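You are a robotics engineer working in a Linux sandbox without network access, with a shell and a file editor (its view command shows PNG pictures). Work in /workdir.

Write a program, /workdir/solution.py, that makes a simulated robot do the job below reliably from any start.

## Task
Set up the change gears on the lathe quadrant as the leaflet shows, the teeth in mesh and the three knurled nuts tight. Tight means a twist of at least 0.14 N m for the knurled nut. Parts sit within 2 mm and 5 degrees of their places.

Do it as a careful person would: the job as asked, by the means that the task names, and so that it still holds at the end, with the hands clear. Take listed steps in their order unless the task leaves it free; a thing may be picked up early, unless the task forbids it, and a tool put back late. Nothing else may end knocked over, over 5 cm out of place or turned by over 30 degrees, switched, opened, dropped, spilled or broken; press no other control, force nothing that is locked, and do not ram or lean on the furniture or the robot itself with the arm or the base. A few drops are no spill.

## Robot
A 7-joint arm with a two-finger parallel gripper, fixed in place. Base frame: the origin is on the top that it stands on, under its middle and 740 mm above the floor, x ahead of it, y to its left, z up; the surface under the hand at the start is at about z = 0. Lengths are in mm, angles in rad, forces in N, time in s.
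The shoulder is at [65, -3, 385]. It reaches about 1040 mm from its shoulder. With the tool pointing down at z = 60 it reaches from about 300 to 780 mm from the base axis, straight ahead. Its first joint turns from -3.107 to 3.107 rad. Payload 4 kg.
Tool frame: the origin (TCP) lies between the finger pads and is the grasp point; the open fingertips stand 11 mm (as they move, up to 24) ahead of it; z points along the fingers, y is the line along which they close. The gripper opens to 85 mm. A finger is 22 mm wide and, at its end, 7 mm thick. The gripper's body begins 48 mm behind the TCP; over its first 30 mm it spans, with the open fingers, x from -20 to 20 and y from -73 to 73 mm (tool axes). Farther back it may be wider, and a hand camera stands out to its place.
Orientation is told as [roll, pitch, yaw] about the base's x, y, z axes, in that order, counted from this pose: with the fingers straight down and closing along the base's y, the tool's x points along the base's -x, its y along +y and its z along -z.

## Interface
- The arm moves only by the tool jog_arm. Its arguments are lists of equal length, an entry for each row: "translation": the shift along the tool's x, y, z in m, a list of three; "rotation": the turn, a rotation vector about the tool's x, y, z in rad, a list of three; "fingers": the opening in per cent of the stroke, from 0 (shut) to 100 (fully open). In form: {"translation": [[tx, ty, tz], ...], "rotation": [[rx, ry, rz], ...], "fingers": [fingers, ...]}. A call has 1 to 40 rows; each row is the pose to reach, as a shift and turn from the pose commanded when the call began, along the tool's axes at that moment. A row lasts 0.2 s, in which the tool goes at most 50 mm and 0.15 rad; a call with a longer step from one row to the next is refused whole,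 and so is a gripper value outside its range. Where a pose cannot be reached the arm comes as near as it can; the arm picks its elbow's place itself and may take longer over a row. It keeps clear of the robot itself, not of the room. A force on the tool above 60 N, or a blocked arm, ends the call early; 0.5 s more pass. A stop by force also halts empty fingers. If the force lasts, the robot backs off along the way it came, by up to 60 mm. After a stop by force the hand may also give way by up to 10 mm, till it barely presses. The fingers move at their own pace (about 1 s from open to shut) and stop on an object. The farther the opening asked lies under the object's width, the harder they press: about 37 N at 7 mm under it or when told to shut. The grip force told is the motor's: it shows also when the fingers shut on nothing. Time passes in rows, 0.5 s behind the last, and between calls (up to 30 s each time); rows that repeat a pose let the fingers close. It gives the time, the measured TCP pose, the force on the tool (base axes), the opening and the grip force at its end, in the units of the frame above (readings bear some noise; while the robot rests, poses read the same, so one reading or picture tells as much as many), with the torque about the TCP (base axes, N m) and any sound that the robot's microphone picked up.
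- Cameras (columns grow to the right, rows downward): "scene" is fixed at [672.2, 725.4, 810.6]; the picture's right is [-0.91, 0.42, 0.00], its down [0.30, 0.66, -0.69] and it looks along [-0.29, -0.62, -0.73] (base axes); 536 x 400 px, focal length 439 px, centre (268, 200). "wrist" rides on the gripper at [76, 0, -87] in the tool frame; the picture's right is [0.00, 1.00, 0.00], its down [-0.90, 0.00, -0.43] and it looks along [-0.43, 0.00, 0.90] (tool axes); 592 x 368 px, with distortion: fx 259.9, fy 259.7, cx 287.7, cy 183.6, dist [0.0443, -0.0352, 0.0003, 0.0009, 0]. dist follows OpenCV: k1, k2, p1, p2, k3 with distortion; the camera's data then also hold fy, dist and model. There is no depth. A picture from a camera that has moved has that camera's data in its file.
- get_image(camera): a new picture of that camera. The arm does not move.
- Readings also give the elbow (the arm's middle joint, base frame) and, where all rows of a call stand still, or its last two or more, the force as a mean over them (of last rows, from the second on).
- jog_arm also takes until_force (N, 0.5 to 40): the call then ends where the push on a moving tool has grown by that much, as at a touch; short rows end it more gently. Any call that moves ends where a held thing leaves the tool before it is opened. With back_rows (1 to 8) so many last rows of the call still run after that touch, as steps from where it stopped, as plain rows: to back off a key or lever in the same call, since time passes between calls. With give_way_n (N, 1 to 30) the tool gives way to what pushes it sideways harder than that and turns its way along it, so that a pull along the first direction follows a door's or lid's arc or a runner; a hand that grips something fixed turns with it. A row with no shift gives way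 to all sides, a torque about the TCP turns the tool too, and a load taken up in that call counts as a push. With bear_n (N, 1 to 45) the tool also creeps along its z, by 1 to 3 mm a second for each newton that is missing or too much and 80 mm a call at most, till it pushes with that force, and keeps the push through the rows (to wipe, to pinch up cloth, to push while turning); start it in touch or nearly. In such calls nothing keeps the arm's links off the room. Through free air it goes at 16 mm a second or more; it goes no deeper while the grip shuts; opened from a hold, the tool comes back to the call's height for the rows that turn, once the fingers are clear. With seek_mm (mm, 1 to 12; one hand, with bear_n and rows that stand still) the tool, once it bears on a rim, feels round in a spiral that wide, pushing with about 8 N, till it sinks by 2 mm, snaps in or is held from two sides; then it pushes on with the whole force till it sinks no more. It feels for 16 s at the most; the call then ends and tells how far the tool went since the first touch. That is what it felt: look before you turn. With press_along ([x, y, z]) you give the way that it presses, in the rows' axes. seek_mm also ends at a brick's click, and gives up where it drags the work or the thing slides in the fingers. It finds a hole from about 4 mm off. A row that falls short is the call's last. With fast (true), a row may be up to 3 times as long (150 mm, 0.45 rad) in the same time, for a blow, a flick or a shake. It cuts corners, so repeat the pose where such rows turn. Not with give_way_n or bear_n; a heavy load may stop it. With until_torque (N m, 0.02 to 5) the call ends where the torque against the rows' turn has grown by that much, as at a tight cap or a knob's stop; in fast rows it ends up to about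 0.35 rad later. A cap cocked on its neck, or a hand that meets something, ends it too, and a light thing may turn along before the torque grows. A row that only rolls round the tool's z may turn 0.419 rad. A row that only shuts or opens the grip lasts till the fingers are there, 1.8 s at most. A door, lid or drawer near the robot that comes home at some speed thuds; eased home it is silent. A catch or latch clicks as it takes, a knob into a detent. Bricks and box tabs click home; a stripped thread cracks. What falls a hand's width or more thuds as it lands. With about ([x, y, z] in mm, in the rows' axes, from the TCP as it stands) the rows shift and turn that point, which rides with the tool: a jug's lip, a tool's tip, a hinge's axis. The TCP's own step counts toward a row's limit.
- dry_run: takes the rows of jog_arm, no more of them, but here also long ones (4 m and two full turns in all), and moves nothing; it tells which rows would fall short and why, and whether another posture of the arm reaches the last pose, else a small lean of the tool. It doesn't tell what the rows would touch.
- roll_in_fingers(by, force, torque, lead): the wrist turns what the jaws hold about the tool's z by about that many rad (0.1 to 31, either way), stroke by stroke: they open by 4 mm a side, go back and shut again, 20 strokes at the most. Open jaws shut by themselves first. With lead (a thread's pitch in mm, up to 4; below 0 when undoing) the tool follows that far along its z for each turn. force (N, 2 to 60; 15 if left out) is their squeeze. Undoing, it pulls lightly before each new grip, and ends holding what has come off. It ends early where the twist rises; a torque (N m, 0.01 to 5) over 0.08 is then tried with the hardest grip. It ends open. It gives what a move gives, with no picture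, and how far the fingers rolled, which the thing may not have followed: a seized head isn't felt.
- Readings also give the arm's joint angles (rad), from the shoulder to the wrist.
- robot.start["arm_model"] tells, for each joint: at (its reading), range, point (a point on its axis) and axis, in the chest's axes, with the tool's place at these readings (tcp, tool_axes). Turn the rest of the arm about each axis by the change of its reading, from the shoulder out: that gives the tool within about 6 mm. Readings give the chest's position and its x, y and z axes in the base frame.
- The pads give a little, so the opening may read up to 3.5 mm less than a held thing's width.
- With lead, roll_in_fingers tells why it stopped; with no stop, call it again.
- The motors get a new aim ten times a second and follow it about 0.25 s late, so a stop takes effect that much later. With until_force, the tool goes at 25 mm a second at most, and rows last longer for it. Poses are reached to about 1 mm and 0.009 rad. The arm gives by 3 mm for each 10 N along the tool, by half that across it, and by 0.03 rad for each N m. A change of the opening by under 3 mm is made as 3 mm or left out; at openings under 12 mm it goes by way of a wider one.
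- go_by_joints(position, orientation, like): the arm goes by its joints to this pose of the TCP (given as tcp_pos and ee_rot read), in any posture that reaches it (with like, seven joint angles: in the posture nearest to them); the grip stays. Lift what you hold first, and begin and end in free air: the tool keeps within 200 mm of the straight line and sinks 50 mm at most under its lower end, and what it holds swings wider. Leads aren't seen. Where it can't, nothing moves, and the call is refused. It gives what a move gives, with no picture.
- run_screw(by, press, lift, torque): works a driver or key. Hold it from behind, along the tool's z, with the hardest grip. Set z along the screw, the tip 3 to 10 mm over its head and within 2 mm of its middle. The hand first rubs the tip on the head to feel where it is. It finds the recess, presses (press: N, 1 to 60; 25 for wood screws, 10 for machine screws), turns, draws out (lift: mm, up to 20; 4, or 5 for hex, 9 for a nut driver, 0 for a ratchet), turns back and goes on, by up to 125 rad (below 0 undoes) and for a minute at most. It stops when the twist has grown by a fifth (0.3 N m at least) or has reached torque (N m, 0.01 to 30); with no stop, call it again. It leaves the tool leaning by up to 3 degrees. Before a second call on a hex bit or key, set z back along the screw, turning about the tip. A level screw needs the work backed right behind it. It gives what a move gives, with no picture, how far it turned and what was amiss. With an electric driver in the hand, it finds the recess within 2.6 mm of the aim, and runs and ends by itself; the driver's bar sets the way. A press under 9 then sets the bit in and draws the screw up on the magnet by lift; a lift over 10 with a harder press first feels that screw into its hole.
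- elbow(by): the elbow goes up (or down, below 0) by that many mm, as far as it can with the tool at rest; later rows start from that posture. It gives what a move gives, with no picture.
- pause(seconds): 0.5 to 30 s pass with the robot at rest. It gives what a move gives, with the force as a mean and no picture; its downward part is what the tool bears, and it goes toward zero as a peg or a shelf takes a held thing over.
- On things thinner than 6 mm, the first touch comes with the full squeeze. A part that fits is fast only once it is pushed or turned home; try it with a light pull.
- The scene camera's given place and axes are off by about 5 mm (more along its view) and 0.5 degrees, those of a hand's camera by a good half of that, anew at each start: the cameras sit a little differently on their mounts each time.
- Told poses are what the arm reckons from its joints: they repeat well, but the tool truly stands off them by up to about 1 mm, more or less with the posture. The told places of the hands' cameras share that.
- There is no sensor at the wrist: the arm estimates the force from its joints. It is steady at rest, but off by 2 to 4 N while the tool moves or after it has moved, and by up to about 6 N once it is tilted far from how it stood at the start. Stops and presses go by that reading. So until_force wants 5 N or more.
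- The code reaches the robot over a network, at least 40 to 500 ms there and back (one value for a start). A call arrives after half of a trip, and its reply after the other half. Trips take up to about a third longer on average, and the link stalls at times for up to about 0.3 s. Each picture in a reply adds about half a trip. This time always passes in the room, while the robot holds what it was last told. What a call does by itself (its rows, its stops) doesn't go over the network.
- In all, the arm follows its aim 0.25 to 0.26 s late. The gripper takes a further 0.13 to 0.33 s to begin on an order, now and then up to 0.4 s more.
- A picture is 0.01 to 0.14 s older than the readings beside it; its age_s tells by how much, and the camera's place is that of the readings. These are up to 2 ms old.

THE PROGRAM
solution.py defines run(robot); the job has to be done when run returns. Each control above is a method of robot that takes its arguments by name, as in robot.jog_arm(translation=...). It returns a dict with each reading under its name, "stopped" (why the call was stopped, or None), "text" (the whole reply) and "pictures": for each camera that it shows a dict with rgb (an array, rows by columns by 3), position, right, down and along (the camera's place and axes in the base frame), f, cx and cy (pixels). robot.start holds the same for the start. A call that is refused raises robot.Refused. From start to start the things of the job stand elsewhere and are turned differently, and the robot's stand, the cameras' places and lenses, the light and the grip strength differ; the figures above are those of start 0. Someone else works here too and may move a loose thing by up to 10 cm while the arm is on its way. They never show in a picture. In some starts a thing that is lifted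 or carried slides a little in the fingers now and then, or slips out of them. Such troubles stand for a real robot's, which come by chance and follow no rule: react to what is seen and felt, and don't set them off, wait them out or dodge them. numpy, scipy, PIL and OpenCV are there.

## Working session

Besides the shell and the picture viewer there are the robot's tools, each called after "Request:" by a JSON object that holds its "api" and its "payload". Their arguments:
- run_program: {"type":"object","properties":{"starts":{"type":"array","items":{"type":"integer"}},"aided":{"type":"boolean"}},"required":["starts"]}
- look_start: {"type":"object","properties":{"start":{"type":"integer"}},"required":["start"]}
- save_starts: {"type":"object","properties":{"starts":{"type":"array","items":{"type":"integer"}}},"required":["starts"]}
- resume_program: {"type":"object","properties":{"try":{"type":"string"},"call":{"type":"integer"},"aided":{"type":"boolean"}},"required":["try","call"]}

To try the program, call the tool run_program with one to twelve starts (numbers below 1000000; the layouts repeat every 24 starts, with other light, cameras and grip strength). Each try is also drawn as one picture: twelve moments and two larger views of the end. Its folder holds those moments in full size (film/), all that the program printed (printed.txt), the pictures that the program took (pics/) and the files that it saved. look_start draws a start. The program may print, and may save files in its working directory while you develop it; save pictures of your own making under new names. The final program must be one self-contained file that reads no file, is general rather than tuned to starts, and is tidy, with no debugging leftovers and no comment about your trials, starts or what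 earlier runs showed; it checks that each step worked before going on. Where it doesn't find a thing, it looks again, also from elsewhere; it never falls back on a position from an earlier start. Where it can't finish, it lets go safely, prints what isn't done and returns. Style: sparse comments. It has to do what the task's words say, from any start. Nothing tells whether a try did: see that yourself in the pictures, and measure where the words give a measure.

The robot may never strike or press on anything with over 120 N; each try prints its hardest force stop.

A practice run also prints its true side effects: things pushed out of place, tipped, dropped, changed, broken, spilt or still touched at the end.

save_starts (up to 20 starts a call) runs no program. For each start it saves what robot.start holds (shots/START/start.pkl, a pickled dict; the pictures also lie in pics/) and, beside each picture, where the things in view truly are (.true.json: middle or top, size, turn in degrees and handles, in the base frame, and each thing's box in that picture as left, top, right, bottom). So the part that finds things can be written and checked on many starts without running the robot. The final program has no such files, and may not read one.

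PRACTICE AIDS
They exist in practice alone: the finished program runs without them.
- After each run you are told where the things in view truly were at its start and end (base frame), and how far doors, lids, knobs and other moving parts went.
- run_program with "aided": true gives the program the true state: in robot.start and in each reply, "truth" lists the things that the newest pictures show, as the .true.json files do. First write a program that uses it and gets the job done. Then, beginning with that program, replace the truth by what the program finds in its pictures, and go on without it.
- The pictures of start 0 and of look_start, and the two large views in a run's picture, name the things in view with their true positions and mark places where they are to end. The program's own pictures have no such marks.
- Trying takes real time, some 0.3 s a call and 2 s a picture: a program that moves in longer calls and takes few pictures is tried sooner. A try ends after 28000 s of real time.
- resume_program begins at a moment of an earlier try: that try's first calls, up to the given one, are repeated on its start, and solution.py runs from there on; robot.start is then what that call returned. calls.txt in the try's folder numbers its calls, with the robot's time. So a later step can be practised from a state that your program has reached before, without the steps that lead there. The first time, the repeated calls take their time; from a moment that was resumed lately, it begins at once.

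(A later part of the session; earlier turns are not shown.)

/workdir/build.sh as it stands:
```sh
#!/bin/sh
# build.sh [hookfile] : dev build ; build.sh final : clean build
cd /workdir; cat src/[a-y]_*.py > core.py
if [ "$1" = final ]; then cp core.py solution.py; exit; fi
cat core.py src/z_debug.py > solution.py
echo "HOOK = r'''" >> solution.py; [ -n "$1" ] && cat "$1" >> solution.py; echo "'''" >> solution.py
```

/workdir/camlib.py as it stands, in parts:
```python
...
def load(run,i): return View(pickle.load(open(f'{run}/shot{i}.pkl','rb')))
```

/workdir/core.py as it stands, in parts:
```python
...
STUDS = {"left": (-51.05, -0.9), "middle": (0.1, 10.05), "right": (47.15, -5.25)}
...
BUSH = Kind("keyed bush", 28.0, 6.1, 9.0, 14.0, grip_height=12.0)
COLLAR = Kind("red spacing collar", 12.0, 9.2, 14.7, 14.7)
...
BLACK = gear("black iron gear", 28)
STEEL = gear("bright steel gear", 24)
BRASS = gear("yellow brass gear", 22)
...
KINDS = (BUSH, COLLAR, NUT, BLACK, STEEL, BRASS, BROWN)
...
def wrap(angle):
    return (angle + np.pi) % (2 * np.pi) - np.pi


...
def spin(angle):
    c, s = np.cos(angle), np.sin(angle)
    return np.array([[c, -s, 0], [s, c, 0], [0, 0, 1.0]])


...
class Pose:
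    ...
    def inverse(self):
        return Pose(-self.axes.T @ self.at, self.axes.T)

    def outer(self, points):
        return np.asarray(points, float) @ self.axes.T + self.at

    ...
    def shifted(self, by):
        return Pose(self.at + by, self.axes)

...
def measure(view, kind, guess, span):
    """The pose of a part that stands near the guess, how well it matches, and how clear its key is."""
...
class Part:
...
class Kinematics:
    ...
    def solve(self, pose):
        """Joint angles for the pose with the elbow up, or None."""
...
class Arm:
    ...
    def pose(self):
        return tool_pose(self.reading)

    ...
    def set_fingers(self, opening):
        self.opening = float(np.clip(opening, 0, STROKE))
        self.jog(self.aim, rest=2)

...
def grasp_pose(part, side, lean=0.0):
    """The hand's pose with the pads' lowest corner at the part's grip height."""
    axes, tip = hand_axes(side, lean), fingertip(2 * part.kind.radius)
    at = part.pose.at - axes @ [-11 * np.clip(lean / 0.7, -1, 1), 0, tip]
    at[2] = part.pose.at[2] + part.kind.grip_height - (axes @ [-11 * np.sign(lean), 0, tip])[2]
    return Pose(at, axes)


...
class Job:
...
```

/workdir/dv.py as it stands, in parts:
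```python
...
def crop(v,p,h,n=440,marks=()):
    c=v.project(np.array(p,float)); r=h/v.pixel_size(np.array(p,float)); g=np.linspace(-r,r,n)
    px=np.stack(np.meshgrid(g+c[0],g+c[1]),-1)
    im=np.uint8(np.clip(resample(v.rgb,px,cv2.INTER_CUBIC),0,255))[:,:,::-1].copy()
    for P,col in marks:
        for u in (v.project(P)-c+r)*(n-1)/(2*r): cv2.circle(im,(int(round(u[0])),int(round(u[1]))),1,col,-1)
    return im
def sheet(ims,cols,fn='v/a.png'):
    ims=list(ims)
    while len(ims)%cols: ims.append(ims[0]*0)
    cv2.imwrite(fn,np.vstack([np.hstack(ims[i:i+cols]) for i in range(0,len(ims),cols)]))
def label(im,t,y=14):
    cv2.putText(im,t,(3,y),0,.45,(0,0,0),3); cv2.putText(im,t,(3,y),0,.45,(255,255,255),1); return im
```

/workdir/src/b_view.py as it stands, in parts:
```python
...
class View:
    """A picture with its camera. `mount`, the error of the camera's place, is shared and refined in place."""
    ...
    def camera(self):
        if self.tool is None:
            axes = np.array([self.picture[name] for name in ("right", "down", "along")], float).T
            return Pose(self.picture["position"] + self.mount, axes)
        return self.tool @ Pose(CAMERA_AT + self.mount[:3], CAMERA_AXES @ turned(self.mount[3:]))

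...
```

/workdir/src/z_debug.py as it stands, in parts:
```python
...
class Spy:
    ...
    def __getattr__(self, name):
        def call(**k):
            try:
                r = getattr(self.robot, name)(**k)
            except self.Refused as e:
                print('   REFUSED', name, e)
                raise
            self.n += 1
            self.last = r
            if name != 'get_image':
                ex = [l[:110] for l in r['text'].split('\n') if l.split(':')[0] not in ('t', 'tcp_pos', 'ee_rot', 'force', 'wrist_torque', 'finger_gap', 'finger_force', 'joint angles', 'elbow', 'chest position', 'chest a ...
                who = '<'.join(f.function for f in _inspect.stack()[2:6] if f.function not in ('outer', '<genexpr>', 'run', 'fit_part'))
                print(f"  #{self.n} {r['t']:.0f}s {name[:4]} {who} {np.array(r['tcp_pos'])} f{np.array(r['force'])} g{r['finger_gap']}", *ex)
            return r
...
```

Request:
{"api": "run_program", "payload": {"starts": [0,8], "aided": true}}

```text
start 0: the program crashed; ended at 494 s after 166 calls; force stops 0; side effects: none; picture: runs/009_start0/film.png
truly, at the start (base frame, mm): keyed bush middle [305.0, -171.0, 14.0], turned 86.0 degrees; keyed bush middle [142.0, 66.0, 14.0], turned 84.0 degrees; keyed bush middle [292.0, 75.0, 14.0], turned 106.0 degrees; bright steel gear middle [538.0, 309.0, 6.0], turned 65.0 degrees; black iron gear middle [516.0, 110.0, 6.0], turned 140.0 degrees; yellow brass gear middle [650.0, 332.0, 6.0], turned 89.0 degrees; brown fiber gear middle [409.0, 303.0, 6.0], turned -96.0 degrees; red spacing collar middle [327.0, -29.0, 6.0], turned 177.0 degrees; red spacing collar middle [169.0, -71.0, 6.0], turned 76.0 degrees; knurled nut middle [589.0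, 185.0, 8.0], turned 123.0 degrees; knurled nut middle [263.0, 177.0, 8.0], turned -133.0 degrees; knurled nut middle [333.0, 46.0, 8.0], turned 20.0 degrees
truly, at the end (base frame, mm): keyed bush middle [435.0, 152.0, 40.0], turned 44.0 degrees; keyed bush middle [142.0, 66.0, 14.0], turned 84.0 degrees; keyed bush middle [463.0, 196.0, 40.0], turned 44.0 degrees; bright steel gear middle [538.0, 309.0, 6.0], turned 65.0 degrees; black iron gear middle [516.0, 110.0, 6.0], turned 140.0 degrees; yellow brass gear middle [650.0, 332.0, 6.0], turned 89.0 degrees; brown fiber gear middle [409.0, 303.0, 6.0], turned -96.0 degrees; red spacing collar middle [327.0, -29.0, 6.0], turned 177.0 degrees; red spacing collar middle [169.0, -71.0, 6.0], turned 76.0 degrees; knurled nut middle [589.0, 185.0, 8.0], turned 123.0 degrees; knurled nut middle [263.0, 177.0, 8.0], turned -133.0 degrees; knurled nut middle [333.0, 46.0, 8.0], turned 20.0 degrees
444s jog_ set_fingers<look_at<find [148.5  68.9 117. ] f[-1.1  1.8  1.5] g85.2
  #150 453s go_b travel<look_at<find [236.   30.   63.7] f[-1.6  0.7 -0.2] g85.2
   measure keyed bush [142.58  66.43   0.  ] 83.7 0.54 0.19 (array([0.58, 0.43]), np.float64(-0.3))
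  #152 462s go_b travel<pick [147.6  69.4 138.2] f[-0.5  3.6  0.7] g85.2
   measure keyed bush [143.12  65.69   0.  ] 82.5 0.63 0.35 (array([ 1.12, -0.31]), np.float64(-1.5))
  #154 464s jog_ pick<_fit_part [148.   69.  137.8] f[-1.   3.3  0.2] g26.0
  #155 466s jog_ pick<_fit_part [148.3  69.1 117.2] f[-0.7  2.3  2.5] g26.0 out of reach, approached as far as the arm can: row 5 (row 5: the arm would meet the robot's body; short by 3.
the fingers met something above the keyed bush; trying again
  #156 467s jog_ set_fingers<_fit_part [148.3  69.  117.2] f[-0.6  2.5  2.5] g29.9
  #157 468s jog_ rise<_fit_part [148.3  69.  117.2] f[-0.7  2.3  2.5] g29.9
  #158 470s jog_ set_fingers<look_at<find [148.3  69.  117.1] f[-0.6  2.2  2.5] g85.2
  #159 479s go_b travel<look_at<find [235.   30.7  64.3] f[-1.6  1.4  0.2] g85.2
   measure keyed bush [142.43  66.51   0.  ] 83.5 0.58 0.21 (array([0.43, 0.51]), np.float64(-0.5))
  #161 488s go_b travel<pick [147.4  69.3 138.4] f[-1.3  3.5  0.9] g85.2
   measure keyed bush [143.38  65.57   0.  ] 83.7 0.62 0.33 (array([ 1.38, -0.43]), np.float64(-0.3))
  #163 490s jog_ pick<_fit_part [148.5  68.8 138.2] f[-0.8  3.8  1.6] g26.4
  #164 492s jog_ pick<_fit_part [148.5  68.9 117.3] f[-1.1  2.8  1.8] g26.4 out of reach, approached as far as the arm can: row 5 (row 5: the arm would meet the robot's body; short by 3.
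the fingers met something above the keyed bush; trying again
  #165 493s jog_ set_fingers<_fit_part [148.4  68.9 117.3] f[-1.1  2.6  1.8] g30.4
  #166 494s jog_ rise<_fit_part [148.4  68.9 117.3] f[-1.2  2.6  1.9] g30.4
Traceback (most recent call last):
  File "solution.py", line 1307, in run
    JOB[0].run()
    ~~~~~~~~~~^^
  File "solution.py", line 1218, in run
    self.fit_part(step)
    ~~~~~~~~~~~~~^^^^^^
  File "solution.py", line 1286, in _fit_part
    _fit(job, step)
    ~~~~^^^^^^^^^^^
  File "solution.py", line 1211, in fit_part
    raise Unfinished(f"the {step[0].name} wouldn't go on")
<run_path>.Unfinished: the keyed bush wouldn't go on

start 8: the program ran to its end; ended at 783 s after 365 calls; force stops 0; side effects: none; picture: runs/009_start8/film.png
truly, at the start (base frame, mm): keyed bush middle [644.0, 230.0, 14.0], turned -173.0 degrees; keyed bush middle [493.0, 365.0, 14.0], turned -176.0 degrees; keyed bush middle [803.0, 56.0, 14.0], turned -119.0 degrees; bright steel gear middle [245.0, 197.0, 6.0], turned -130.0 degrees; black iron gear middle [346.0, 355.0, 6.0], turned -26.0 degrees; yellow brass gear middle [526.0, 161.0, 6.0], turned -104.0 degrees; brown fiber gear middle [226.0, 445.0, 6.0], turned -132.0 degrees; red spacing collar middle [740.0, 254.0, 6.0], turned 10.0 degrees; red spacing collar middle [777.0, 394.0, 6.0], turned -115.0 degrees; knurled nut middle [424.0, 409.0, 8.0], turned 102.0 degrees; knurled nut middle [589.0, 220.0, 8.0], turned -131.0 degrees; knurled nut middle [711.0, 29.0, 8.0], turned 21.0 degrees; change gear leaflet middle [564.0, 558.0, 133.0], turned 2.0 degrees
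truly, at the end (base frame, mm): keyed bush middle [434.0, 239.0, 40.0], turned 10.0 degrees; bright steel gear middle [433.0, 239.0, 36.0], turned 13.0 degrees; black iron gear middle [485.0, 250.0, 36.0], turned -10.0 degrees; yellow brass gear middle [485.0, 250.0, 48.0], turned -19.0 degrees; brown fiber gear middle [532.0, 235.0, 48.0], turned -4.0 degrees; red spacing collar middle [434.0, 239.0, 48.0], turned 11.0 degrees; knurled nut middle [485.0, 250.0, 70.0], turned 94.0 degrees; knurled nut middle [434.0, 239.0, 70.0], turned -102.0 degrees; knurled nut middle [532.0, 235.0, 70.0], turned 48.0 degrees; change gear leaflet middle [564.0, 558.0, 133.0], turned 2.0 degrees; pump dowel middle [78.0, 275.0, 29.0], turned -90.0 degrees; brass thumb nut middle [80.0, 360.0, 11.0], turned -90.0 degrees
7  69. ] f[ 0.6 -1.3  2.1] g85.1
   measure knurled nut [424.23 408.92   0.  ] 0.0 0.65 1.0 (array([ 0.23, -0.08]), np.float64(-102.0))
  #336 732s jog_ pick<_fit_part [423.8 408.7  68.9] f[ 0.7 -0.7  1.9] g39.2
  #337 735s jog_ pick<_fit_part [424.1 409.2  26.7] f[0.9 1.1 3.4] g39.2
  #338 737s jog_ set_fingers<pick<_fit_part [424.1 409.2  27. ] f[1.1 1.1 3.7] g23.5
  #339 738s jog_ rise<pick<_fit_part [424.2 408.9  68.9] f[0.3 1.9 2.4] g23.5
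  #340 741s go_b travel<insert [485.3 250.1 107.2] f[2.  0.5 0.6] g23.5
   in hand [ 0.05 -0.27  0.04] [-0.   0.1 -0. ] 0.6
   in hand [1.57 1.3  2.77] [ 1.1 -0.1 -0. ] 0.58
  #342 744s jog_ bring<insert<_fit_part [485.2 249.8  96.8] f[ 0.6 -0.2  1.4] g23.5
  #343 745s jog_ bring<slide_down<insert [485.4 250.   89.3] f[-2.3 -0.6  6.5] g23.5
  #344 748s jog_ set_fingers<release<_t<insert [485.4 250.   89.2] f[-0.4  0.8  0.2] g32.3
  #345 749s jog_ rise<release<_t<insert [485.3 250.  116.5] f[-0.4  1.   0.5] g32.3
  #346 751s jog_ inspect<_fit_part [470.9 239.7 104.1] f[ 0.7 -0.1  2.5] g85.1
STEP ('knurled nut', 'right', 55.0) 728
  #348 754s go_b travel<look_at<find [680.   26.4 114.3] f[ 1.1 -1.7  3.2] g85.1
  #349 755s go_b travel<look_at<find [679.7  27.1  63.7] f[0.8 0.4 3.1] g85.1
   measure knurled nut [710.94  28.79   0.  ] 0.1 0.61 1.0 (array([-0.06, -0.21]), np.float64(-20.9))
  #351 760s go_b travel<pick [710.8  29.1  68.7] f[-1.2 -0.3  0.7] g85.1
   measure knurled nut [710.94  28.6    0.  ] 0.0 0.65 1.0 (array([-0.06, -0.4 ]), np.float64(-21.0))
  #353 762s jog_ pick<_fit_part [710.7  28.7  69. ] f[-1.1 -0.2  0.5] g39.6
  #354 765s jog_ pick<_fit_part [711.5  28.5  27.6] f[-0.1  1.1  3. ] g39.6
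  #355 767s jog_ set_fingers<pick<_fit_part [711.4  28.6  27.5] f[0.  1.4 2.9] g24.0
  #356 769s jog_ rise<pick<_fit_part [711.3  28.5  68.8] f[0.4 0.4 1.4] g24.0
  #357 771s go_b travel<insert [532.4 234.5 108. ] f[ 0.6 -0.3  2.8] g24.0
   in hand [-0.04 -0.28  0.03] [-0.   0.1 -0. ] 0.57
   in hand [1.25 0.07 2.04] [ 0.7  0.3 -0. ] 0.55
  #359 773s jog_ bring<insert<_fit_part [532.5 234.8  97.5] f[1.9 1.2 4. ] g24.0
  #360 775s jog_ bring<slide_down<insert [531.8 234.4  89.5] f[-1.6  1.5  7.4] g24.0
  #361 777s jog_ set_fingers<release<_t<insert [531.8 234.3  89.5] f[0.8 1.2 3. ] g32.8
  #362 778s jog_ rise<release<_t<insert [532.5 234.1 116.8] f[0.9 1.  0.6] g32.8
  #363 781s jog_ inspect<_fit_part [471.4 239.7 104.6] f[ 1.1  0.  -0.1] g85.1
  #365 783s jog_ rise<<module> [471.2 239.2 184.8] f[3.1 0.4 0.4] g85.1
```

```bash
cd /workdir; ls -la --time-style=full-iso runs/009_start*/views.pkl runs/009_start*/printed.txt runs/009_start*/pics/000_scene.png; sed -e 's/<_fit_part//; s/np.float64//; s/array//' runs/009_start8/printed.txt | grep -v -E 'set_fingers|rise<' | cut -c1-170 | head -190
```

```text
-rw-r--r-- 1 agent agent   352279 1970-01-01 00:00:00.000000000 +0000 runs/009_start0/pics/000_scene.png
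-rw-r--r-- 1 agent agent    15295 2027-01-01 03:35:45.033546008 +0000 runs/009_start0/printed.txt
-rw-r--r-- 1 agent agent 11930197 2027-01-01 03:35:41.721545887 +0000 runs/009_start0/views.pkl
-rw-r--r-- 1 agent agent   346025 1970-01-01 00:00:00.000000000 +0000 runs/009_start8/pics/000_scene.png
-rw-r--r-- 1 agent agent    30107 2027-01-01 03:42:16.317560309 +0000 runs/009_start8/printed.txt
-rw-r--r-- 1 agent agent 28599553 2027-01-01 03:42:14.997560261 +0000 runs/009_start8/views.pkl
  #2 8s go_b find_quadrant [472.5 217.6 329. ] f[ 1.2 -0.5  2.6] g85.1
  #4 11s go_b travel<look_at<survey [237.7 242.8 329.4] f[1.3 0.5 1.2] g85.1
  #6 16s go_b travel<look_at<survey [757.7 258.6 328.4] f[1.2 0.2 1.2] g85.1
  #8 22s go_b travel<calibrate_camera [480.9 249.3 105.4] f[ 0.3 -0.2  2.8] g85.1
  #10 27s go_b travel<calibrate_camera [476.9 233.3 104.8] f[-0.1 -0.6  1.2] g85.1
  #12 33s go_b travel<calibrate_camera [492.5 228.5 104.8] f[-0.5  0.   1.4] g85.1
CALIB [484.99 239.65   0.  ] 0.1246354388545349 [-2.41 -0.98 -1.  ] [ 3.82 -1.24 -0.08]
STEP ('keyed bush', 'left', 26.0) 30
  #14 39s go_b travel<look_at<find [470.9 342.2 114.2] f[1.4 0.5 1.2] g85.1
  #15 40s go_b travel<look_at<find [470.2 342.6  63.5] f[ 1.  -1.5  0.7] g85.1
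   measure keyed bush [493.21 364.9    0.  ] -178.7 0.54 0.1 (([ 0.21, -0.1 ]), (-2.7))
  #17 43s go_b travel<look_at<find [614.1 215.7  63.3] f[ 0.6 -1.1  1.6] g85.1
   measure keyed bush [644.28 230.09   0.  ] -172.2 0.52 0.25 (([0.28, 0.09]), (0.8))
  #19 52s go_b travel<pick [644.  229.8 128.5] f[1.2 0.9 1.6] g85.1
  #20 53s go_b travel<pick [643.7 229.7  77.8] f[-0.1 -0.3  2.2] g85.1
   measure keyed bush [643.63 230.34   0.  ] -172.5 0.66 0.66 (([-0.37,  0.34]), (0.5))
  #22 56s jog_ pick [643.  230.1  78.2] f[-0.6 -0.4  2.9] g33.7
  #23 58s jog_ pick [643.2 230.3  36.1] f[1.6 0.3 1.1] g33.7
  #26 73s go_b travel<insert [435.1 238.4 165.6] f[-0.4 -0.3  2.1] g17.6
  #27 74s go_b travel<insert [434.6 238.  115.5] f[ 0.2 -0.9  0.9] g17.6
   in hand [ 0.   -0.29  0.02] [-0.  -0.1 -0.2] 0.59
   in hand [ 0.76  0.84 -0.24] [ 2.2 -2.4 -0. ] 0.6
  #29 76s jog_ bring<insert [434.7 238.4 105.8] f[ 1.3 -0.8  1.4] g17.6
  #30 80s jog_ bring<slide_down<insert [434.4 238.7  62. ] f[ 0.9 -0.2  7.3] g17.6
  #31 81s jog_ bring<insert [434.4 238.7  62. ] f[1.7 0.2 3.9] g17.6
  #34 87s jog_ inspect [471.  239.1 104.3] f[ 0.5 -0.1  1.5] g85.1
   key left [0.  1.7] 0.73
STEP ('keyed bush', 'middle', 26.0) 83
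  #36 90s go_b travel<look_at<find [773.2  57.6  63.6] f[ 0.3 -1.2  3.4] g85.1
   measure keyed bush [803.25  55.57   0.  ] -120.9 0.51 0.42 (([ 0.25, -0.43]), (-1.9))
  #38 93s go_b travel<pick [801.1  55.2  79.5] f[-0.7  0.1  0.9] g85.1
   measure keyed bush [802.8   56.04   0.  ] -120.7 0.67 0.09 (([-0.2 ,  0.04]), (-1.7))
  #40 96s jog_ pick [801.2  55.3  79.9] f[-0.3  0.   0.8] g33.7
  #41 99s jog_ pick [801.2  55.4  38. ] f[ 0.6 -2.6  0.4] g33.7
  #44 107s go_b travel<put_down [419.1 115.8 129.3] f[ 0.9 -1.9  1.1] g17.6
  #45 109s go_b travel<put_down [418.7 115.8  79.8] f[ 0.5 -0.7  1.7] g17.6
   in hand [ 0.21  0.13 -0.  ] [-0.1 -0.1  4. ] 0.57
   in hand [-1.81 -0.7   2.39] [-3.6  2.2 -0. ] 0.6
  #47 112s jog_ put_down [419.  115.3  37.6] f[ 0.7 -1.   5.5] g17.6
  #51 121s go_b travel<look_at<find [402.9  88.8  64. ] f[ 1.2 -0.4  1.4] g85.1
   measure keyed bush [420.6 115.8   0. ] -120.4 0.53 0.22 (([-0.4, -0.2]), (-0.4))
  #53 130s go_b travel<pick [420.3 116.1 128.5] f[1.4 0.9 2.7] g85.1
  #54 132s go_b travel<pick [420.4 115.8  78.2] f[ 0.2 -0.6  2.3] g85.1
   measure keyed bush [419.76 115.41   0.  ] -119.8 0.64 0.64 (([-1.24, -0.59]), (0.2))
  #56 134s jog_ pick [419.6 115.3  78. ] f[1.  0.  2.1] g34.3
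  #57 136s jog_ pick [419.8 115.1  36.1] f[-1.1  1.1  2.2] g34.3
  #60 147s go_b travel<insert [485.3 249.6 165.6] f[1.4 0.3 2.1] g18.0
  #61 148s go_b travel<insert [485.2 249.4 115.1] f[ 1.4 -1.6  2.2] g18.0
   in hand [-0.45 -0.32  0.01] [-0.  -0.1 -0.4] 0.61
   in hand [ 0.49  0.36 -0.15] [ 1.3 -2.6  0. ] 0.63
  #63 150s jog_ bring<insert [485.8 250.  106.4] f[ 1.4 -0.7  1. ] g18.0
  #64 154s jog_ bring<slide_down<insert [486.1 249.9  62.2] f[-0.3 -0.9  7.3] g18.0
  #65 155s jog_ bring<insert [486.2 249.9  62.2] f[ 1.1 -0.3  3. ] g18.0
  #68 160s jog_ inspect [471.  239.3 103.6] f[ 1.2  0.  -0.6] g85.1
   key left [1.7 0.2] 0.68
   key middle [ 0.  -0.6] 0.69
STEP ('keyed bush', 'right', 26.0) 154
  #71 171s go_b travel<look_at<survey [251.2 260.5 188.5] f[1.5 1.7 0.9] g85.1
  #73 174s go_b travel<look_at<survey [292.3  38.1 189. ] f[0.5 0.3 1.1] g85.1
  #75 184s go_b travel<look_at<survey [513.9  83.9 188.2] f[ 0.4 -2.1  1.6] g85.1
  #77 188s go_b travel<look_at<survey [793.5 115.3 188.9] f[-0.1  0.4  1.7] g85.1
  #79 190s go_b travel<look_at<survey [796.3 356.6 189.2] f[0.6 0.5 1.5] g85.1
  #81 195s go_b travel<look_at<survey [499.5 330.5 189.1] f[0.9 0.2 0.4] g85.1
  #83 202s go_b travel<look_at<find [486.  338.5  64. ] f[ 1.4 -0.3  0.8] g85.1
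   measure keyed bush [492.79 365.2    0.  ] -172.7 0.52 0.06 (([-0.21,  0.2 ]), (3.3))
  #86 206s go_b travel<look_at<survey [230.  246.9 238.9] f[ 0.5 -0.4  1.1] g85.1
  #88 210s go_b travel<look_at<survey [292.4  37.9 238.7] f[ 0.2 -0.7  2.8] g85.1
  #90 218s go_b travel<look_at<survey [513.3  83.8 238.4] f[ 0.6 -1.   1.4] g85.1
  #92 222s go_b travel<look_at<survey [793.6 114.8 238.4] f[ 0.2 -0.5  1.2] g85.1
  #94 225s go_b travel<look_at<survey [795.5 356.9 239.2] f[ 1.9 -0.5  1.9] g85.1
  #96 230s go_b travel<look_at<survey [499.4 330.7 238.9] f[0.4 0.6 0.9] g85.1
  #98 237s go_b travel<look_at<find [462.2 366.8  63.9] f[ 1.4 -0.9  0.7] g85.1
   measure keyed bush [493.45 364.44   0.  ] -176.8 0.51 0.69 (([ 0.45, -0.56]), (-0.8))
  #100 252s go_b travel<pick [493.6 364.4  78.4] f[0.4 1.4 1. ] g85.1
   measure keyed bush [492.72 364.91   0.  ] -175.2 0.67 0.66 (([-0.28, -0.09]), (0.8))
  #102 254s jog_ pick [492.7 365.1  78.7] f[1.7 1.1 2.2] g34.1
  #103 257s jog_ pick [492.9 365.2  35.5] f[ 0.9 -0.9  3.4] g34.1
  #106 270s go_b travel<insert [532.6 234.4 165.5] f[-0.2  0.1  1.4] g18.0
  #107 271s go_b travel<insert [531.6 234.3 115.8] f[ 0.4 -0.1  0.9] g18.0
   in hand [ 0.53 -0.33  0.02] [-0.  -0.2 -0.9] 0.61
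   in hand [ 1.15  0.23 -0.25] [ 1.1 -2.1 -0. ] 0.63
  #109 273s jog_ bring<insert [532.  234.3 105.6] f[ 0.7 -0.2  0.9] g18.0
  #110 277s jog_ bring<slide_down<insert [531.7 234.7  62.1] f[-2.  -2.2  6.1] g18.0
  #111 278s jog_ bring<insert [531.7 234.7  62.1] f[-0.8 -1.7  2.7] g18.0
  #114 284s jog_ inspect [471.2 239.6 103.9] f[ 0.4 -0.7  0.6] g85.1
   key left [ 1.8 -0.2] 0.71
   key middle [-0.6  0.1] 0.67
   key right [0.  2.3] 0.55
STEP ('black iron gear', 'middle', 30.0) 256
  #116 288s go_b travel<look_at<find [330.  331.8 113.7] f[-0.7  0.   0.9] g85.1
  #117 289s go_b travel<look_at<find [330.2 331.5  63.3] f[1.  1.5 1.8] g85.1
   measure black iron gear [346.41 354.7    0.  ] -25.9 0.38 0.69 (([ 0.41, -0.3 ]), (0.1))
  #119 294s go_b travel<pick [346.5 354.5 112.8] f[2.  0.8 2.2] g85.1
  #120 296s go_b travel<pick [346.1 354.1  62.1] f[ 1.2 -0.1  2.6] g85.1
   measure black iron gear [340.17 348.79   0.  ] -22.7 0.06 0.22
the black iron gear isn't where it was; trying again
  #123 299s jog_ rise [346.4 354.4 110.1] f[ 1.2 -0.1  1.6] g85.1
  #124 304s go_b travel<look_at<find [339.2 250.2 114.1] f[ 0.5 -0.1  1.2] g85.1
  #125 306s go_b travel<look_at<find [338.7 250.4  63.7] f[1.7 1.6 1.6] g85.1
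   measure black iron gear [344.11 277.57   0.  ] -24.6 0.42 0.75 (([ 0.11, -0.43]), (0.4))
  #127 308s go_b travel<pick [338.3 250.3 113.7] f[ 2.6 -0.5  2.8] g85.1
  #128 312s go_b travel<pick [343.6 277.3  61.9] f[ 1.6 -0.9  1.1] g85.1
   measure black iron gear [344.36 276.55   0.  ] -24.7 0.49 0.88 (([ 0.36, -1.45]), (0.3))
  #130 314s jog_ pick [344.3 276.1  61.8] f[ 1.6 -0.4  1.3] g76.3
  #131 317s jog_ pick [343.7 276.2  20.3] f[ 1.7 -1.2  1.9] g76.3
  #134 322s go_b travel<insert [344.  276.3 112.4] f[1.7 0.  1.4] g59.6
  #135 325s go_b travel<insert [484.5 250.1  99.8] f[-0.8 -1.1  1. ] g59.6
   in hand [ 0.12 -0.27 -0.03] [-0. -0.  0.] 0.46
   in hand [-0.75 -0.22 -1.38] [-0.1 -0.1  0. ] 0.5
  #137 326s jog_ bring<insert [484.6 250.   90.4] f[ 0.1 -1.3  0.3] g59.6
  #138 330s jog_ bring<slide_down<insert [484.7 249.9  50.4] f[-0.2  0.4  4.3] g59.6
  #139 331s jog_ bring<insert [484.7 250.   50.4] f[0.5 0.8 2.1] g59.6
  #142 336s jog_ inspect [470.7 239.6 104.3] f[-1.2  1.4  2.8] g85.1
   key left [1.7 0.3] 0.69
   key middle [-26.   25.7] 0.3
   key right [ 2.3 -0.6] 0.53
STEP ('bright steel gear', 'left', 30.0) 301
  #144 347s go_b travel<look_at<find [280.6 155.9 112.2] f[1.9 0.4 2.6] g85.1
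   measure bright steel gear [243.84 197.56   0.  ] -129.9 0.67 1.34 (([-1.16,  0.56]), (0.1))
  #146 364s go_b travel<pick [244.5 197.5  63.9] f[ 1.4 -1.3  3.8] g85.1
   measure bright steel gear [244.33 196.57   0.  ] -130.0 0.66 1.26 (([-0.67, -0.43]), (0.0))
  #148 366s jog_ pick [243.8 196.3  63.9] f[ 1.4 -1.6  3.3] g68.0
  #149 368s jog_ pick [244.3 196.5  21.9] f[-0.7 -0.9  1.4] g68.0
  #152 380s go_b travel<insert [434.4 239.  151.4] f[1.4 0.1 1.3] g51.7
  #153 382s go_b travel<insert [433.6 238.6 101.9] f[ 1.4 -0.2  0.5] g51.7
   in hand [ 0.35 -0.13 -0.04] [ 0.  0. -0.] 0.62
   in hand [-0.29 -0.34 -0.93] [ 0.3  0.3 -0.1] 0.63
  #155 383s jog_ bring<insert [433.6 238.7  91.8] f[2.4 0.9 2.3] g51.7
  #156 386s jog_ bring<slide_down<insert [433.8 238.6  66. ] f[-0.2  0.2  1.1] g51.7
  #157 387s jog_ bring<turn_into_mesh<insert [433.7 238.4  67.1] f[0.2 0.1 1.2] g51.7
  #158 388s jog_ bring<turn_into_mesh<insert [433.7 238.3  67.1] f[0.6 0.7 1.4] g51.7
  #159 391s jog_ bring<slide_down<insert [434.1 238.7  52.1] f[0.5 0.3 4.4] g51.7
  #160 392s jog_ bring<insert [434.2 238.7  52.1] f[0.9 0.5 3. ] g51.7
  #163 397s jog_ inspect [471.3 239.2 103.3] f[-0.7 -0.1  0.6] g84.7
   key left [-25.6  26.5] 0.29
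   key middle [-26.   25.1] 0.38
   key right [1.7 1.1] 0.54
STEP ('red spacing collar', 'right', 30.0) 355
  #165 400s go_b travel<look_at<find [709.9 240.   63.4] f[-0.1 -0.7  1.2] g84.7
   measure red spacing collar [739.52 253.95   0.  ] 10.2 0.61 0.64 (([-0.48, -0.05]), (0.2))
  #167 403s go_b travel<pick [737.6 253.4  69. ] f[ 1.8 -0.1  2.9] g84.7
   measure red spacing collar [739.53 254.39   0.  ] 8.2 0.62 0.65 (([-0.47,  0.39]), (-1.8))
  #169 405s jog_ pick [738.4 253.6  68.2] f[2.  0.6 3. ] g44.9
  #170 408s jog_ pick [737.8 254.4  26.8] f[0.9 0.4 2.3] g44.9
  #173 416s go_b travel<put_down [419.4 115.5 119.2] f[0.6 1.8 1.5] g29.7
  #174 417s go_b travel<put_down [418.8 116.1  68.9] f[ 0.4 -0.5  1.8] g29.7
   in hand [ 0.05 -0.22  0.01] [-0.   0.   1.9] 0.47
   in hand [ 0.66 -0.07  1.04] [ 0.6 -0.6  2.8] 0.48
  #176 421s jog_ put_down [418.9 115.4  27. ] f[ 0.5 -0.3  3.5] g29.7 stopped in row 12: the force on the tool changed by as much as was asked; the commanded pose now lie
  #180 430s go_b travel<look_at<find [403.3  88.7  64.1] f[ 1.4 -1.7  2.3] g85.1
   measure red spacing collar [420.19 115.85   0.  ] 9.3 0.58 0.59 (([ 0.19, -0.15]), (0.3))
  #182 434s go_b travel<pick [420.  115.5 117.4] f[ 0.1 -1.8  1.4] g85.1
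  #183 435s go_b travel<pick [420.1 115.7  67.2] f[ 1.4 -3.2  2.9] g85.1
   measure red spacing collar [420.32 115.48   0.  ] 10.6 0.64 0.64 (([ 0.32, -0.52]), (1.6))
  #185 437s jog_ pick [420.2 115.7  67.1] f[ 2.2 -2.5  2.8] g45.1
  #186 440s jog_ pick [420.2 115.2  25.1] f[ 0.7 -1.   0.7] g45.1
  #189 446s go_b travel<insert [532.3 234.8 155.4] f[ 0.4 -0.1  0.2] g29.3
  #190 447s go_b travel<insert [531.7 234.1 104.8] f[ 0.7 -2.1  1.1] g29.3
   in hand [ 0.26 -0.36  0.03] [-0.   0.1 -1.3] 0.56
   in hand [ 1.31 -0.19  1.37] [ 1.2  0.1 -1.1] 0.56
  #192 449s jog_ bring<insert [531.8 234.4  95.6] f[-1.4 -1.4  1.2] g29.3
  #193 452s jog_ bring<slide_down<insert [531.6 234.4  69.8] f[-0.1  1.   2.6] g29.3
  #194 453s jog_ bring<turn_into_mesh<insert [531.8 234.6  69.9] f[1.  0.7 3.3] g29.3
  #195 454s jog_ bring<turn_into_mesh<insert [531.5 234.5  70. ] f[1.4 1.1 2.8] g29.3
  #196 456s jog_ bring<slide_down<insert [531.8 234.7  55.4] f[ 0.8 -0.2  7.6] g29.3
  #197 457s jog_ bring<insert [531.8 234.7  55.4] f[1.4 0.3 4.1] g29.3
  #200 463s jog_ inspect [471.2 239.7 103.8] f[ 0.3 -1.   1. ] g85.1
   key left [-25.6  27. ] 0.29
   key middle [-26.   25.5] 0.36
   key right [ 6.2 -5.6] 0.41
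STEP ('yellow brass gear', 'middle', 42.0) 413
  #202 466s go_b travel<look_at<find [496.7 151.  113.9] f[ 1.2 -0.1  1.3] g85.1
  #203 468s go_b travel<look_at<find [496.4 150.4  64.1] f[ 2.  -0.9  2.3] g85.1
   measure yellow brass gear [526.23 160.19   0.  ] -103.6 0.53 1.07 (([ 0.23, -0.81]), (0.4))
  #205 475s go_b travel<pick [526.4 160.5 114.8] f[ 0.7 -0.1  2.8] g85.1
  #206 476s go_b travel<pick [526.3 160.2  64.7] f[ 1.  -0.8  2.7] g85.1
   measure yellow brass gear [525.53 159.53   0.  ] -103.7 0.53 1.04 (([-0.47, -1.47]), (0.3))
  #208 478s jog_ pick [526.1 159.3  65.1] f[ 1.5 -1.5  3.2] g64.5
  #209 481s jog_ pick [525.3 159.4  22.5] f[1.3 0.2 2.4] g64.5
  #212 489s go_b travel<insert [485.3 249.5 153. ] f[ 0.6 -0.7 -0.3] g47.5
  #213 490s go_b travel<insert [484.9 249.4 102.3] f[0.7 0.4 2.6] g47.5
   in hand [-0.09 -0.26  0.  ] [-0.   0.   0.2] 0.38
   in hand [-0.41 -0.37 -0.25] [-0.6  0.7  0.2] 0.38
  #215 492s jog_ bring<insert [485.4 249.8  92.7] f[-0.5 -0.1  1.7] g47.5
  #216 496s jog_ bring<slide_down<insert [485.3 249.9  72. ] f[-0.5 -0.1  1.2] g47.5 stopped in row 12: the force on the tool changed by as much as was asked; the command
  #217 497s jog_ bring<slide_down<insert [485.3 249.5  74.2] f[ 0.5 -0.4  0.2] g47.5
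  #218 498s jog_ bring<slide_down<insert [485.4 249.5  71.8] f[-1.2 -0.4  1.3] g47.5 stopped in row 4: the force on the tool changed by as much as was asked; the commande
  #219 499s jog_ bring<slide_down<insert [485.6 249.7  73.1] f[ 0.3 -0.7  1.8] g47.5
  #220 501s jog_ bring<slide_down<insert [485.5 249.8  71.7] f[ 0.5 -1.9  4.4] g47.5 stopped in row 4: the force on the tool changed by as much as was asked; the commande
  #221 502s jog_ bring<slide_down<insert [485.6 249.7  73.5] f[ 1.5 -1.8 -0.2] g47.5
```

```bash
cd /workdir; cat > log.sh <<'E'
#!/bin/sh
sed -e 's/<_fit_part//; s/np.float64//; s/array//; s/the force on the tool changed.*/FORCE/' runs/$1*/printed.txt | grep -v -E 'set_fingers|rise<' | cut -c1-190
E
sh log.sh 009_start8 | sed -n 191,250p; cp src/z_debug.py /tmp/z.py
cat > h_dry.py <<'E'
def _r(self):
    a=self.arm; rb=a.robot.robot
    print(a.pose.at,np.degrees(a.pose.yaw),a.pose.axes,a.reading['joint angles'])
    a.set_fingers(30)
    part=Part(BUSH,Pose(np.array([142.,66,0])))
    for side in (180,200,215,235,150,120,90,270,0,20,40):
      for lean in (20,35,50,62):
        ln=np.radians(lean)*(-1 if side<60 else 1)
        g=grasp_pose(part,np.radians(side),ln)
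        if a.kinematics.solve(g) is None: continue
        ps=[g.shifted(-g.axes[:,2]*d) for d in (150,100,60,30,0)]
        w=[a.aim.inverse()@p for p in ps]
        r=rb.dry_run(translation=[list(x.at/1000) for x in w],rotation=[list(Rotation.from_matrix(x.axes).as_rotvec()) for x in w],fingers=[35]*len(w))
        print(side,lean,r['text'][:330].replace('\n',' | '))
Job.run=_r
E
sh build.sh h_dry.py; grep -n "go_by" runs/009_start0/calls.txt | sed -n 10,30p; sh log.sh 009_start0 | sed -n 25,60p
```

```text
  #222 504s jog_ bring<slide_down<insert [486.  249.5  72. ] f[ 0.6 -2.   1.8] g47.5 stopped in row 5: FORCE
  #223 506s jog_ bring<slide_down<insert [486.2 249.   73.3] f[ 0.3  0.8 -1.2] g47.5
  #224 507s jog_ bring<slide_down<insert [486.3 249.4  71.9] f[-1.3  0.1  2.5] g47.5 stopped in row 4: FORCE
  #225 509s jog_ bring<slide_down<insert [486.  249.9  73.2] f[ 1.2  1.5 -1.2] g47.5
  #226 511s jog_ bring<slide_down<insert [486.1 250.   71.9] f[0.4 0.2 2. ] g47.5 stopped in row 4: FORCE
  #227 512s jog_ bring<slide_down<insert [486.  249.5  74. ] f[-0.4  0.2 -0.1] g47.5
  #228 514s jog_ bring<slide_down<insert [485.8 249.7  71.9] f[-0.5 -1.3  2. ] g47.5 stopped in row 4: FORCE
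  #229 516s jog_ bring<slide_down<insert [486.1 249.3 102.7] f[0.2 2.6 0.1] g47.5
the yellow brass gear doesn't go onto its stud; trying again
  #230 520s go_b travel<put_down [484.6  84.6 114.6] f[ 0.2 -0.7 -0.6] g47.5
  #231 521s go_b travel<put_down [484.4  84.1  63.9] f[ 0.4 -0.4  0.5] g47.5
   in hand [-0.57 -0.05  0.  ] [-0.  -0.  -0.1] 0.23
   in hand [ 3.04 -0.22  4.58] [-0.4 -3.9 -0. ] 0.26
  #233 525s jog_ put_down [485.2  84.4  23.2] f[-0.5 -0.7  2.8] g47.5 stopped in row 12: FORCE
  #237 533s go_b travel<look_at<find [452.9  77.6 113.5] f[ 1.1 -1.2  1.4] g84.7
  #238 535s go_b travel<look_at<find [452.9  77.8  64.2] f[-0.3 -1.   1.9] g84.7
   measure yellow brass gear [484.3   84.13   0.  ] 11.8 0.55 1.12 (([0.3 , 0.13]), (-0.2))
  #240 540s go_b travel<pick [484.2  84.1 115. ] f[-0.3 -0.1  2.4] g84.7
  #241 541s go_b travel<pick [484.5  84.3  64.3] f[ 1.2 -1.6  0.9] g84.7
   measure yellow brass gear [484.94  84.4    0.  ] 11.8 0.55 0.95 (([0.94, 0.4 ]), (-0.2))
  #243 543s jog_ pick [484.5  84.3  64.8] f[ 1.5 -1.6  0.8] g64.0
  #244 546s jog_ pick [484.4  84.   22.2] f[ 0.2 -1.   2.4] g64.0
  #247 554s go_b travel<insert [484.7 250.5 153.5] f[ 0.9  1.  -0.3] g47.5
  #248 555s go_b travel<insert [484.6 250.2 102. ] f[ 0.1 -0.6  0.4] g47.5
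   in hand [ 0.03 -0.26 -0.01] [-0.1  0.  -0. ] 0.41
   in hand [-0.42 -0.35 -0.45] [-0.4  0.6  0.1] 0.41
  #250 557s jog_ bring<insert [484.5 249.9  92.8] f[ 1.2 -0.8  0.9] g47.5
  #251 560s jog_ bring<slide_down<insert [485.  250.1  73.7] f[-0.5 -1.6  1.5] g47.5 stopped in row 10: FORCE
  #252 561s jog_ bring<slide_down<insert [485.  250.1  76.3] f[ 0.5 -0.5  0.3] g47.5
  #253 563s jog_ bring<slide_down<insert [485.2 249.7  65.4] f[ 0.8 -3.6  8.4] g47.5
  #254 564s jog_ bring<insert [485.2 249.7  65.3] f[ 1.3 -2.3  3.8] g47.5
  #257 569s jog_ inspect [471.3 239.9 103.9] f[-0.2  0.8  0.2] g84.7
   key left [-2.1 13.7] 0.22
   key right [ 4.2 -4.4] 0.39
STEP ('brown fiber gear', 'right', 42.0) 546
  #259 573s go_b travel<look_at<find [215.9 413.6 114.2] f[0.2 1.8 1.1] g84.7
  #260 574s go_b travel<look_at<find [216.3 413.6  63.7] f[1.1 1.4 1.5] g84.7
   measure brown fiber gear [225.99 445.47   0.  ] -131.7 0.4 0.82 (([-0.01,  0.47]), (0.3))
  #262 583s go_b travel<pick [226.6 445.1 112.9] f[-0.6 -0.7  0.1] g84.7
  #263 584s go_b travel<pick [226.3 445.7  62.3] f[-0.2  0.8  2.5] g84.7
   measure brown fiber gear [225.04 444.78   0.  ] -131.7 0.55 1.13 (([-0.96, -0.22]), (0.3))
  #265 586s jog_ pick [225.  445.1  63. ] f[0.2 1.1 2.6] g73.9
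  #266 589s jog_ pick [225.3 445.1  20.9] f[0.3 0.2 2.4] g73.9
  #269 603s go_b travel<insert [531.8 234.5 151.1] f[1.7 0.2 1.9] g58.1
  #270 605s go_b travel<insert [531.5 234.5 100.2] f[ 1.8 -1.   0.7] g58.1
   in hand [ 0.16 -0.19 -0.04] [ 0.  -0.1 -0.3] 0.54
   in hand [-0.59 -0.1  -1.2 ] [ 0.2 -0.2 -0.3] 0.57
  #272 606s jog_ bring<insert [531.8 234.6  90.7] f[ 1.9 -2.5  1.1] g58.1
  #273 609s jog_ bring<slide_down<insert [532.4 234.9  63.3] f[ 1.1 -1.7  5.5] g58.1
  #274 610s jog_ bring<insert [532.4 234.9  63.4] f[ 1.9 -1.6  2.6] g58.1
  #277 615s jog_ inspect [470.9 239.6 104.1] f[ 0.9 -0.2  0.7] g85.1
   key left [13.4 -1.8] 0.27
STEP ('red spacing collar', 'left', 42.0) 597
  #279 619s go_b travel<look_at<find [749.9 375.2  63.7] f[ 1.4 -0.5  1.9] g85.1
   measure red spacing collar [778.16 393.82   0.  ] -114.3 0.62 0.66 (([ 1.16, -0.18]), (0.7))
  #281 621s go_b travel<pick [775.  392.   68.8] f[-1.  -0.5  0.9] g85.1
   measure red spacing collar [777.67 393.9    0.  ] -114.2 0.63 0.77 (([ 0.67, -0.1 ]), (0.8))
  #283 624s jog_ pick [774.2 392.1  69.4] f[-1.7 -0.1  0. ] g45.1
  #284 626s jog_ pick [774.4 392.4  27. ] f[ 0.4 -2.   1.3] g45.1
  #287 635s go_b travel<put_down [481.6 115.1 119.1] f[ 1.3 -1.5  2.5] g29.7
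18:18 64.1 s go_by_joints
20:20 76.5 s go_by_joints
26:26 86.9 s go_by_joints
27:27 90.5 s go_by_joints
36:36 103.9 s go_by_joints
37:37 113.6 s go_by_joints
39:39 122.7 s go_by_joints
46:46 139.5 s go_by_joints
48:48 148.5 s go_by_joints
55:55 165.7 s go_by_joints
57:57 174.8 s go_by_joints
64:64 191.4 s go_by_joints
66:66 207.6 s go_by_joints
68:68 210.8 s go_by_joints
74:74 224.6 s go_by_joints
84:84 238.6 s go_by_joints
86:86 240.5 s go_by_joints
88:88 248.8 s go_by_joints
90:90 264.9 s go_by_joints
92:92 281.1 s go_by_joints
94:94 289.6 s go_by_joints
  #31 97s jog_ bring<insert [463.4 195.9  62.1] f[-1.  -0.3  0.4] g18.0
  #34 102s jog_ inspect [417.7 149.3 103.9] f[ 0.2  0.7 -0.7] g85.2
   key left [ 0.  -1.5] 0.34
STEP ('keyed bush', 'middle', 26.0) 86
  #36 104s go_b travel<look_at<find [417.8 149.1 154.1] f[ 0.4 -0.1 -0.6] g85.2
  #37 114s go_b travel<look_at<find [234.5  29.7  64.2] f[-0.7  1.5 -0.2] g85.2
   measure keyed bush [142.42  66.28   0.  ] 82.6 0.6 0.21 (([0.42, 0.28]), (-1.4))
  #39 123s go_b travel<pick [147.   69.2 137.9] f[-0.7  3.1 -0.2] g85.2
   measure keyed bush [142.97  65.62   0.  ] 82.8 0.63 0.35 (([ 0.97, -0.38]), (-1.2))
  #41 125s jog_ pick [148.1  68.8 138. ] f[-0.9  3.1  0.2] g26.4
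  #42 126s jog_ pick [148.   69.1 118.1] f[-0.8  2.1  1.8] g26.4 out of reach, approached as far as the arm can: row 5 (row 5: the arm would meet the robot's body; short by 4.
the fingers met something above the keyed bush; trying again
  #44 129s jog_ rise [148.1  69.1 118. ] f[-0.7  2.2  1.9] g30.4
  #46 140s go_b travel<look_at<find [235.7  30.2  64.3] f[-2.3  1.1 -0.7] g85.2
   measure keyed bush [142.55  66.4    0.  ] 81.4 0.57 0.2 (([0.55, 0.4 ]), (-2.6))
  #48 148s go_b travel<pick [147.4  69.3 137.8] f[-0.7  2.8  0.5] g85.2
   measure keyed bush [143.59  65.87   0.  ] 82.3 0.64 0.33 (([ 1.59, -0.13]), (-1.7))
  #50 150s jog_ pick [148.3  68.8 138.1] f[-1.1  3.2  1. ] g25.7
  #51 152s jog_ pick [148.5  68.6 117.6] f[-1.4  2.8  2. ] g25.7 out of reach, approached as far as the arm can: row 5 (row 5: the arm would meet the robot's body; short by 3.
the fingers met something above the keyed bush; trying again
  #53 155s jog_ rise [148.4  68.6 117.6] f[-1.4  2.6  2. ] g29.6
  #55 166s go_b travel<look_at<find [236.1  30.4  64. ] f[-0.7  1.2 -0.2] g85.2
   measure keyed bush [142.34  66.42   0.  ] 81.3 0.55 0.17 (([0.34, 0.42]), (-2.7))
  #57 175s go_b travel<pick [147.4  69.5 138.2] f[-1.3  2.3  0.2] g85.2
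   measure keyed bush [143.29  65.7    0.  ] 83.1 0.62 0.31 (([ 1.29, -0.3 ]), (-0.9))
  #59 177s jog_ pick [148.2  69.  138.3] f[-1.4  1.5  0.4] g26.4
  #60 178s jog_ pick [148.2  69.2 117.2] f[-1.2  2.2  2.4] g26.4 out of reach, approached as far as the arm can: row 5 (row 5: the arm would meet the robot's body; short by 3.
the fingers met something above the keyed bush; trying again
  #62 181s jog_ rise [148.1  69.2 117.2] f[-1.3  2.1  2.3] g30.4
  #64 191s go_b travel<look_at<find [235.8  29.9  64.1] f[-0.7  1.3 -0.6] g85.2
   measure keyed bush [142.4   66.11   0.  ] 80.8 0.55 0.14 (([0.4 , 0.11]), (-3.2))
  #66 208s go_b travel<look_at<find [ 271.5 -210.5  112. ] f[-0.2  0.2 -1. ] g85.2
   measure keyed bush [ 305.25 -171.06    0.  ] 85.0 0.59 0.28 (([ 0.25, -0.06]), (-1.0))
  #68 211s go_b travel<pick [ 305.2 -170.9   77.8] f[-0.2 -0.8 -1.1] g85.2
   measure keyed bush [ 305.3  -170.79    0.  ] 89.4 0.59 0.65 (([0.3 , 0.21]), (3.4))
  #70 213s jog_ pick [ 305.1 -171.3   77.7] f[-0.2  0.   0.1] g33.7
```

Request:
{"api": "resume_program", "payload": {"try": "009_start0", "call": 39}}

```text
start 0: the program ran to its end; ended at 127 s after 13 calls; force stops 0; side effects: none; picture: runs/010_start0/film.png
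truly, at the start (base frame, mm): keyed bush middle [305.0, -171.0, 14.0], turned 86.0 degrees; keyed bush middle [142.0, 66.0, 14.0], turned 84.0 degrees; keyed bush middle [292.0, 75.0, 14.0], turned 106.0 degrees; bright steel gear middle [538.0, 309.0, 6.0], turned 65.0 degrees; black iron gear middle [516.0, 110.0, 6.0], turned 140.0 degrees; yellow brass gear middle [650.0, 332.0, 6.0], turned 89.0 degrees; brown fiber gear middle [409.0, 303.0, 6.0], turned -96.0 degrees; red spacing collar middle [327.0, -29.0, 6.0], turned 177.0 degrees; red spacing collar middle [169.0, -71.0, 6.0], turned 76.0 degrees; knurled nut middle [589.0, 185.0, 8.0], turned 123.0 degrees; knurled nut middle [263.0, 177.0, 8.0], turned -133.0 degrees; knurled nut middle [333.0, 46.0, 8.0], turned 20.0 degrees
truly, at the end (base frame, mm): keyed bush middle [305.0, -171.0, 14.0], turned 86.0 degrees; keyed bush middle [142.0, 66.0, 14.0], turned 84.0 degrees; keyed bush middle [463.0, 196.0, 40.0], turned 44.0 degrees; bright steel gear middle [538.0, 309.0, 6.0], turned 65.0 degrees; black iron gear middle [516.0, 110.0, 6.0], turned 140.0 degrees; yellow brass gear middle [650.0, 332.0, 6.0], turned 89.0 degrees; brown fiber gear middle [409.0, 303.0, 6.0], turned -96.0 degrees; red spacing collar middle [327.0, -29.0, 6.0], turned 177.0 degrees; red spacing collar middle [169.0, -71.0, 6.0], turned 76.0 degrees; knurled nut middle [589.0, 185.0, 8.0], turned 123.0 degrees; knurled nut middle [263.0, 177.0, 8.0], turned -133.0 degrees; knurled nut middle [333.0, 46.0, 8.0], turned 20.0 degrees
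[147.2  69.3 138. ] 32.52066353332611 [[ 0.69  0.54 -0.49]
 [ 0.44 -0.84 -0.31]
 [-0.58  0.   -0.82]] [0.595, 0.707, -0.01, 2.382, -0.024, 0.667, -0.014]
  #1 125s jog_ set_fingers<_r<<module> [147.2  69.3 137.9] f[-0.6  2.9 -0.3] g30.4
150 35 every row is in reach
120 50 would fall short: row 1, 2, 3, 4, 5 (row 1: joint 4 at its end (1 is at the shoulder); short by 105.0 mm and 1.676 rad; no clear posture reaches the last pose from here; it does with the tool turned by [-0.087, 0.14, 0.192] rad about the base axes)
90 62 would fall short: row 1, 2, 3, 4, 5 (row 1: joint 4 at its end (1 is at the shoulder); short by 140.0 mm and 1.693 rad; no clear posture reaches the last pose from here)
0 35 every row is in reach
0 50 every row is in reach
0 62 every row is in reach
20 35 every row is in reach
20 50 every row is in reach
20 62 every row is in reach
40 35 every row is in reach
40 50 every row is in reach
40 62 every row is in reach
```

```bash
cd /workdir; cat >> dv.py <<'E'
import glob
KN={k.name:k for k in KINDS}
def views(pat,want=lambda r:True,final=True):
    for f in sorted(glob.glob(f'runs/{pat}*/views.pkl')):
        R=[]
        with open(f,'rb') as h:
            while True:
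                try: R.append(pickle.load(h))
                except EOFError: break
        for r in R:
            r['run']=f.split('/')[1]; r['who']=[s for s in r['stack'] if s not in ('outer','take_in','look_at')][0]
            if not want(r): continue
            pic=dict(r['pic'],rgb=cv2.imdecode(r['png'],1)); L=R[-1]
            v=View(pic,np.zeros(3)) if r['tool'] is None else View(pic,(L if final else r)['mount'].copy(),Pose(*r['tool']),r['gap'])
            v.r=r; v.truth=r['truth']; v.q=Pose(*L['quadrant']); yield v
def tpose(t):
    return Pose(np.array([*t['centre'][:2],t['foot_top_z'][0]],float),spin(np.radians(t['yaw'])))
E
cat > t7.py <<'E'
from dv import *
ims=[]
for v in views('009',lambda r:r['who']=='find'):
    for t in v.truth:
        if t['name']==BUSH.name and np.hypot(*(v.camera.at[:2]-t['centre'][:2]))<60 and t['centre'][2]<20:
            p,m,c=measure(v,BUSH,tpose(t).at,5)
            ims.append(label(crop(v,p.outer([0,0,20]),20,300),f"{np.degrees(wrap(p.yaw-tpose(t).yaw)):.1f} c{c:.2f}"))
ims=ims[:3]+ims[-9:]
for v in views('009_start8',lambda r:r['who']=='inspect'):
    if v.r['step'][0] in (BLACK.name,STEEL.name,COLLAR.name,BRASS.name):
        for s in STUDS.values(): ims.append(crop(v,v.q.outer([*s,46]),24,300))
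sheet(ims[:24],6)
E
python t7.py
```

```text
(no output)
```

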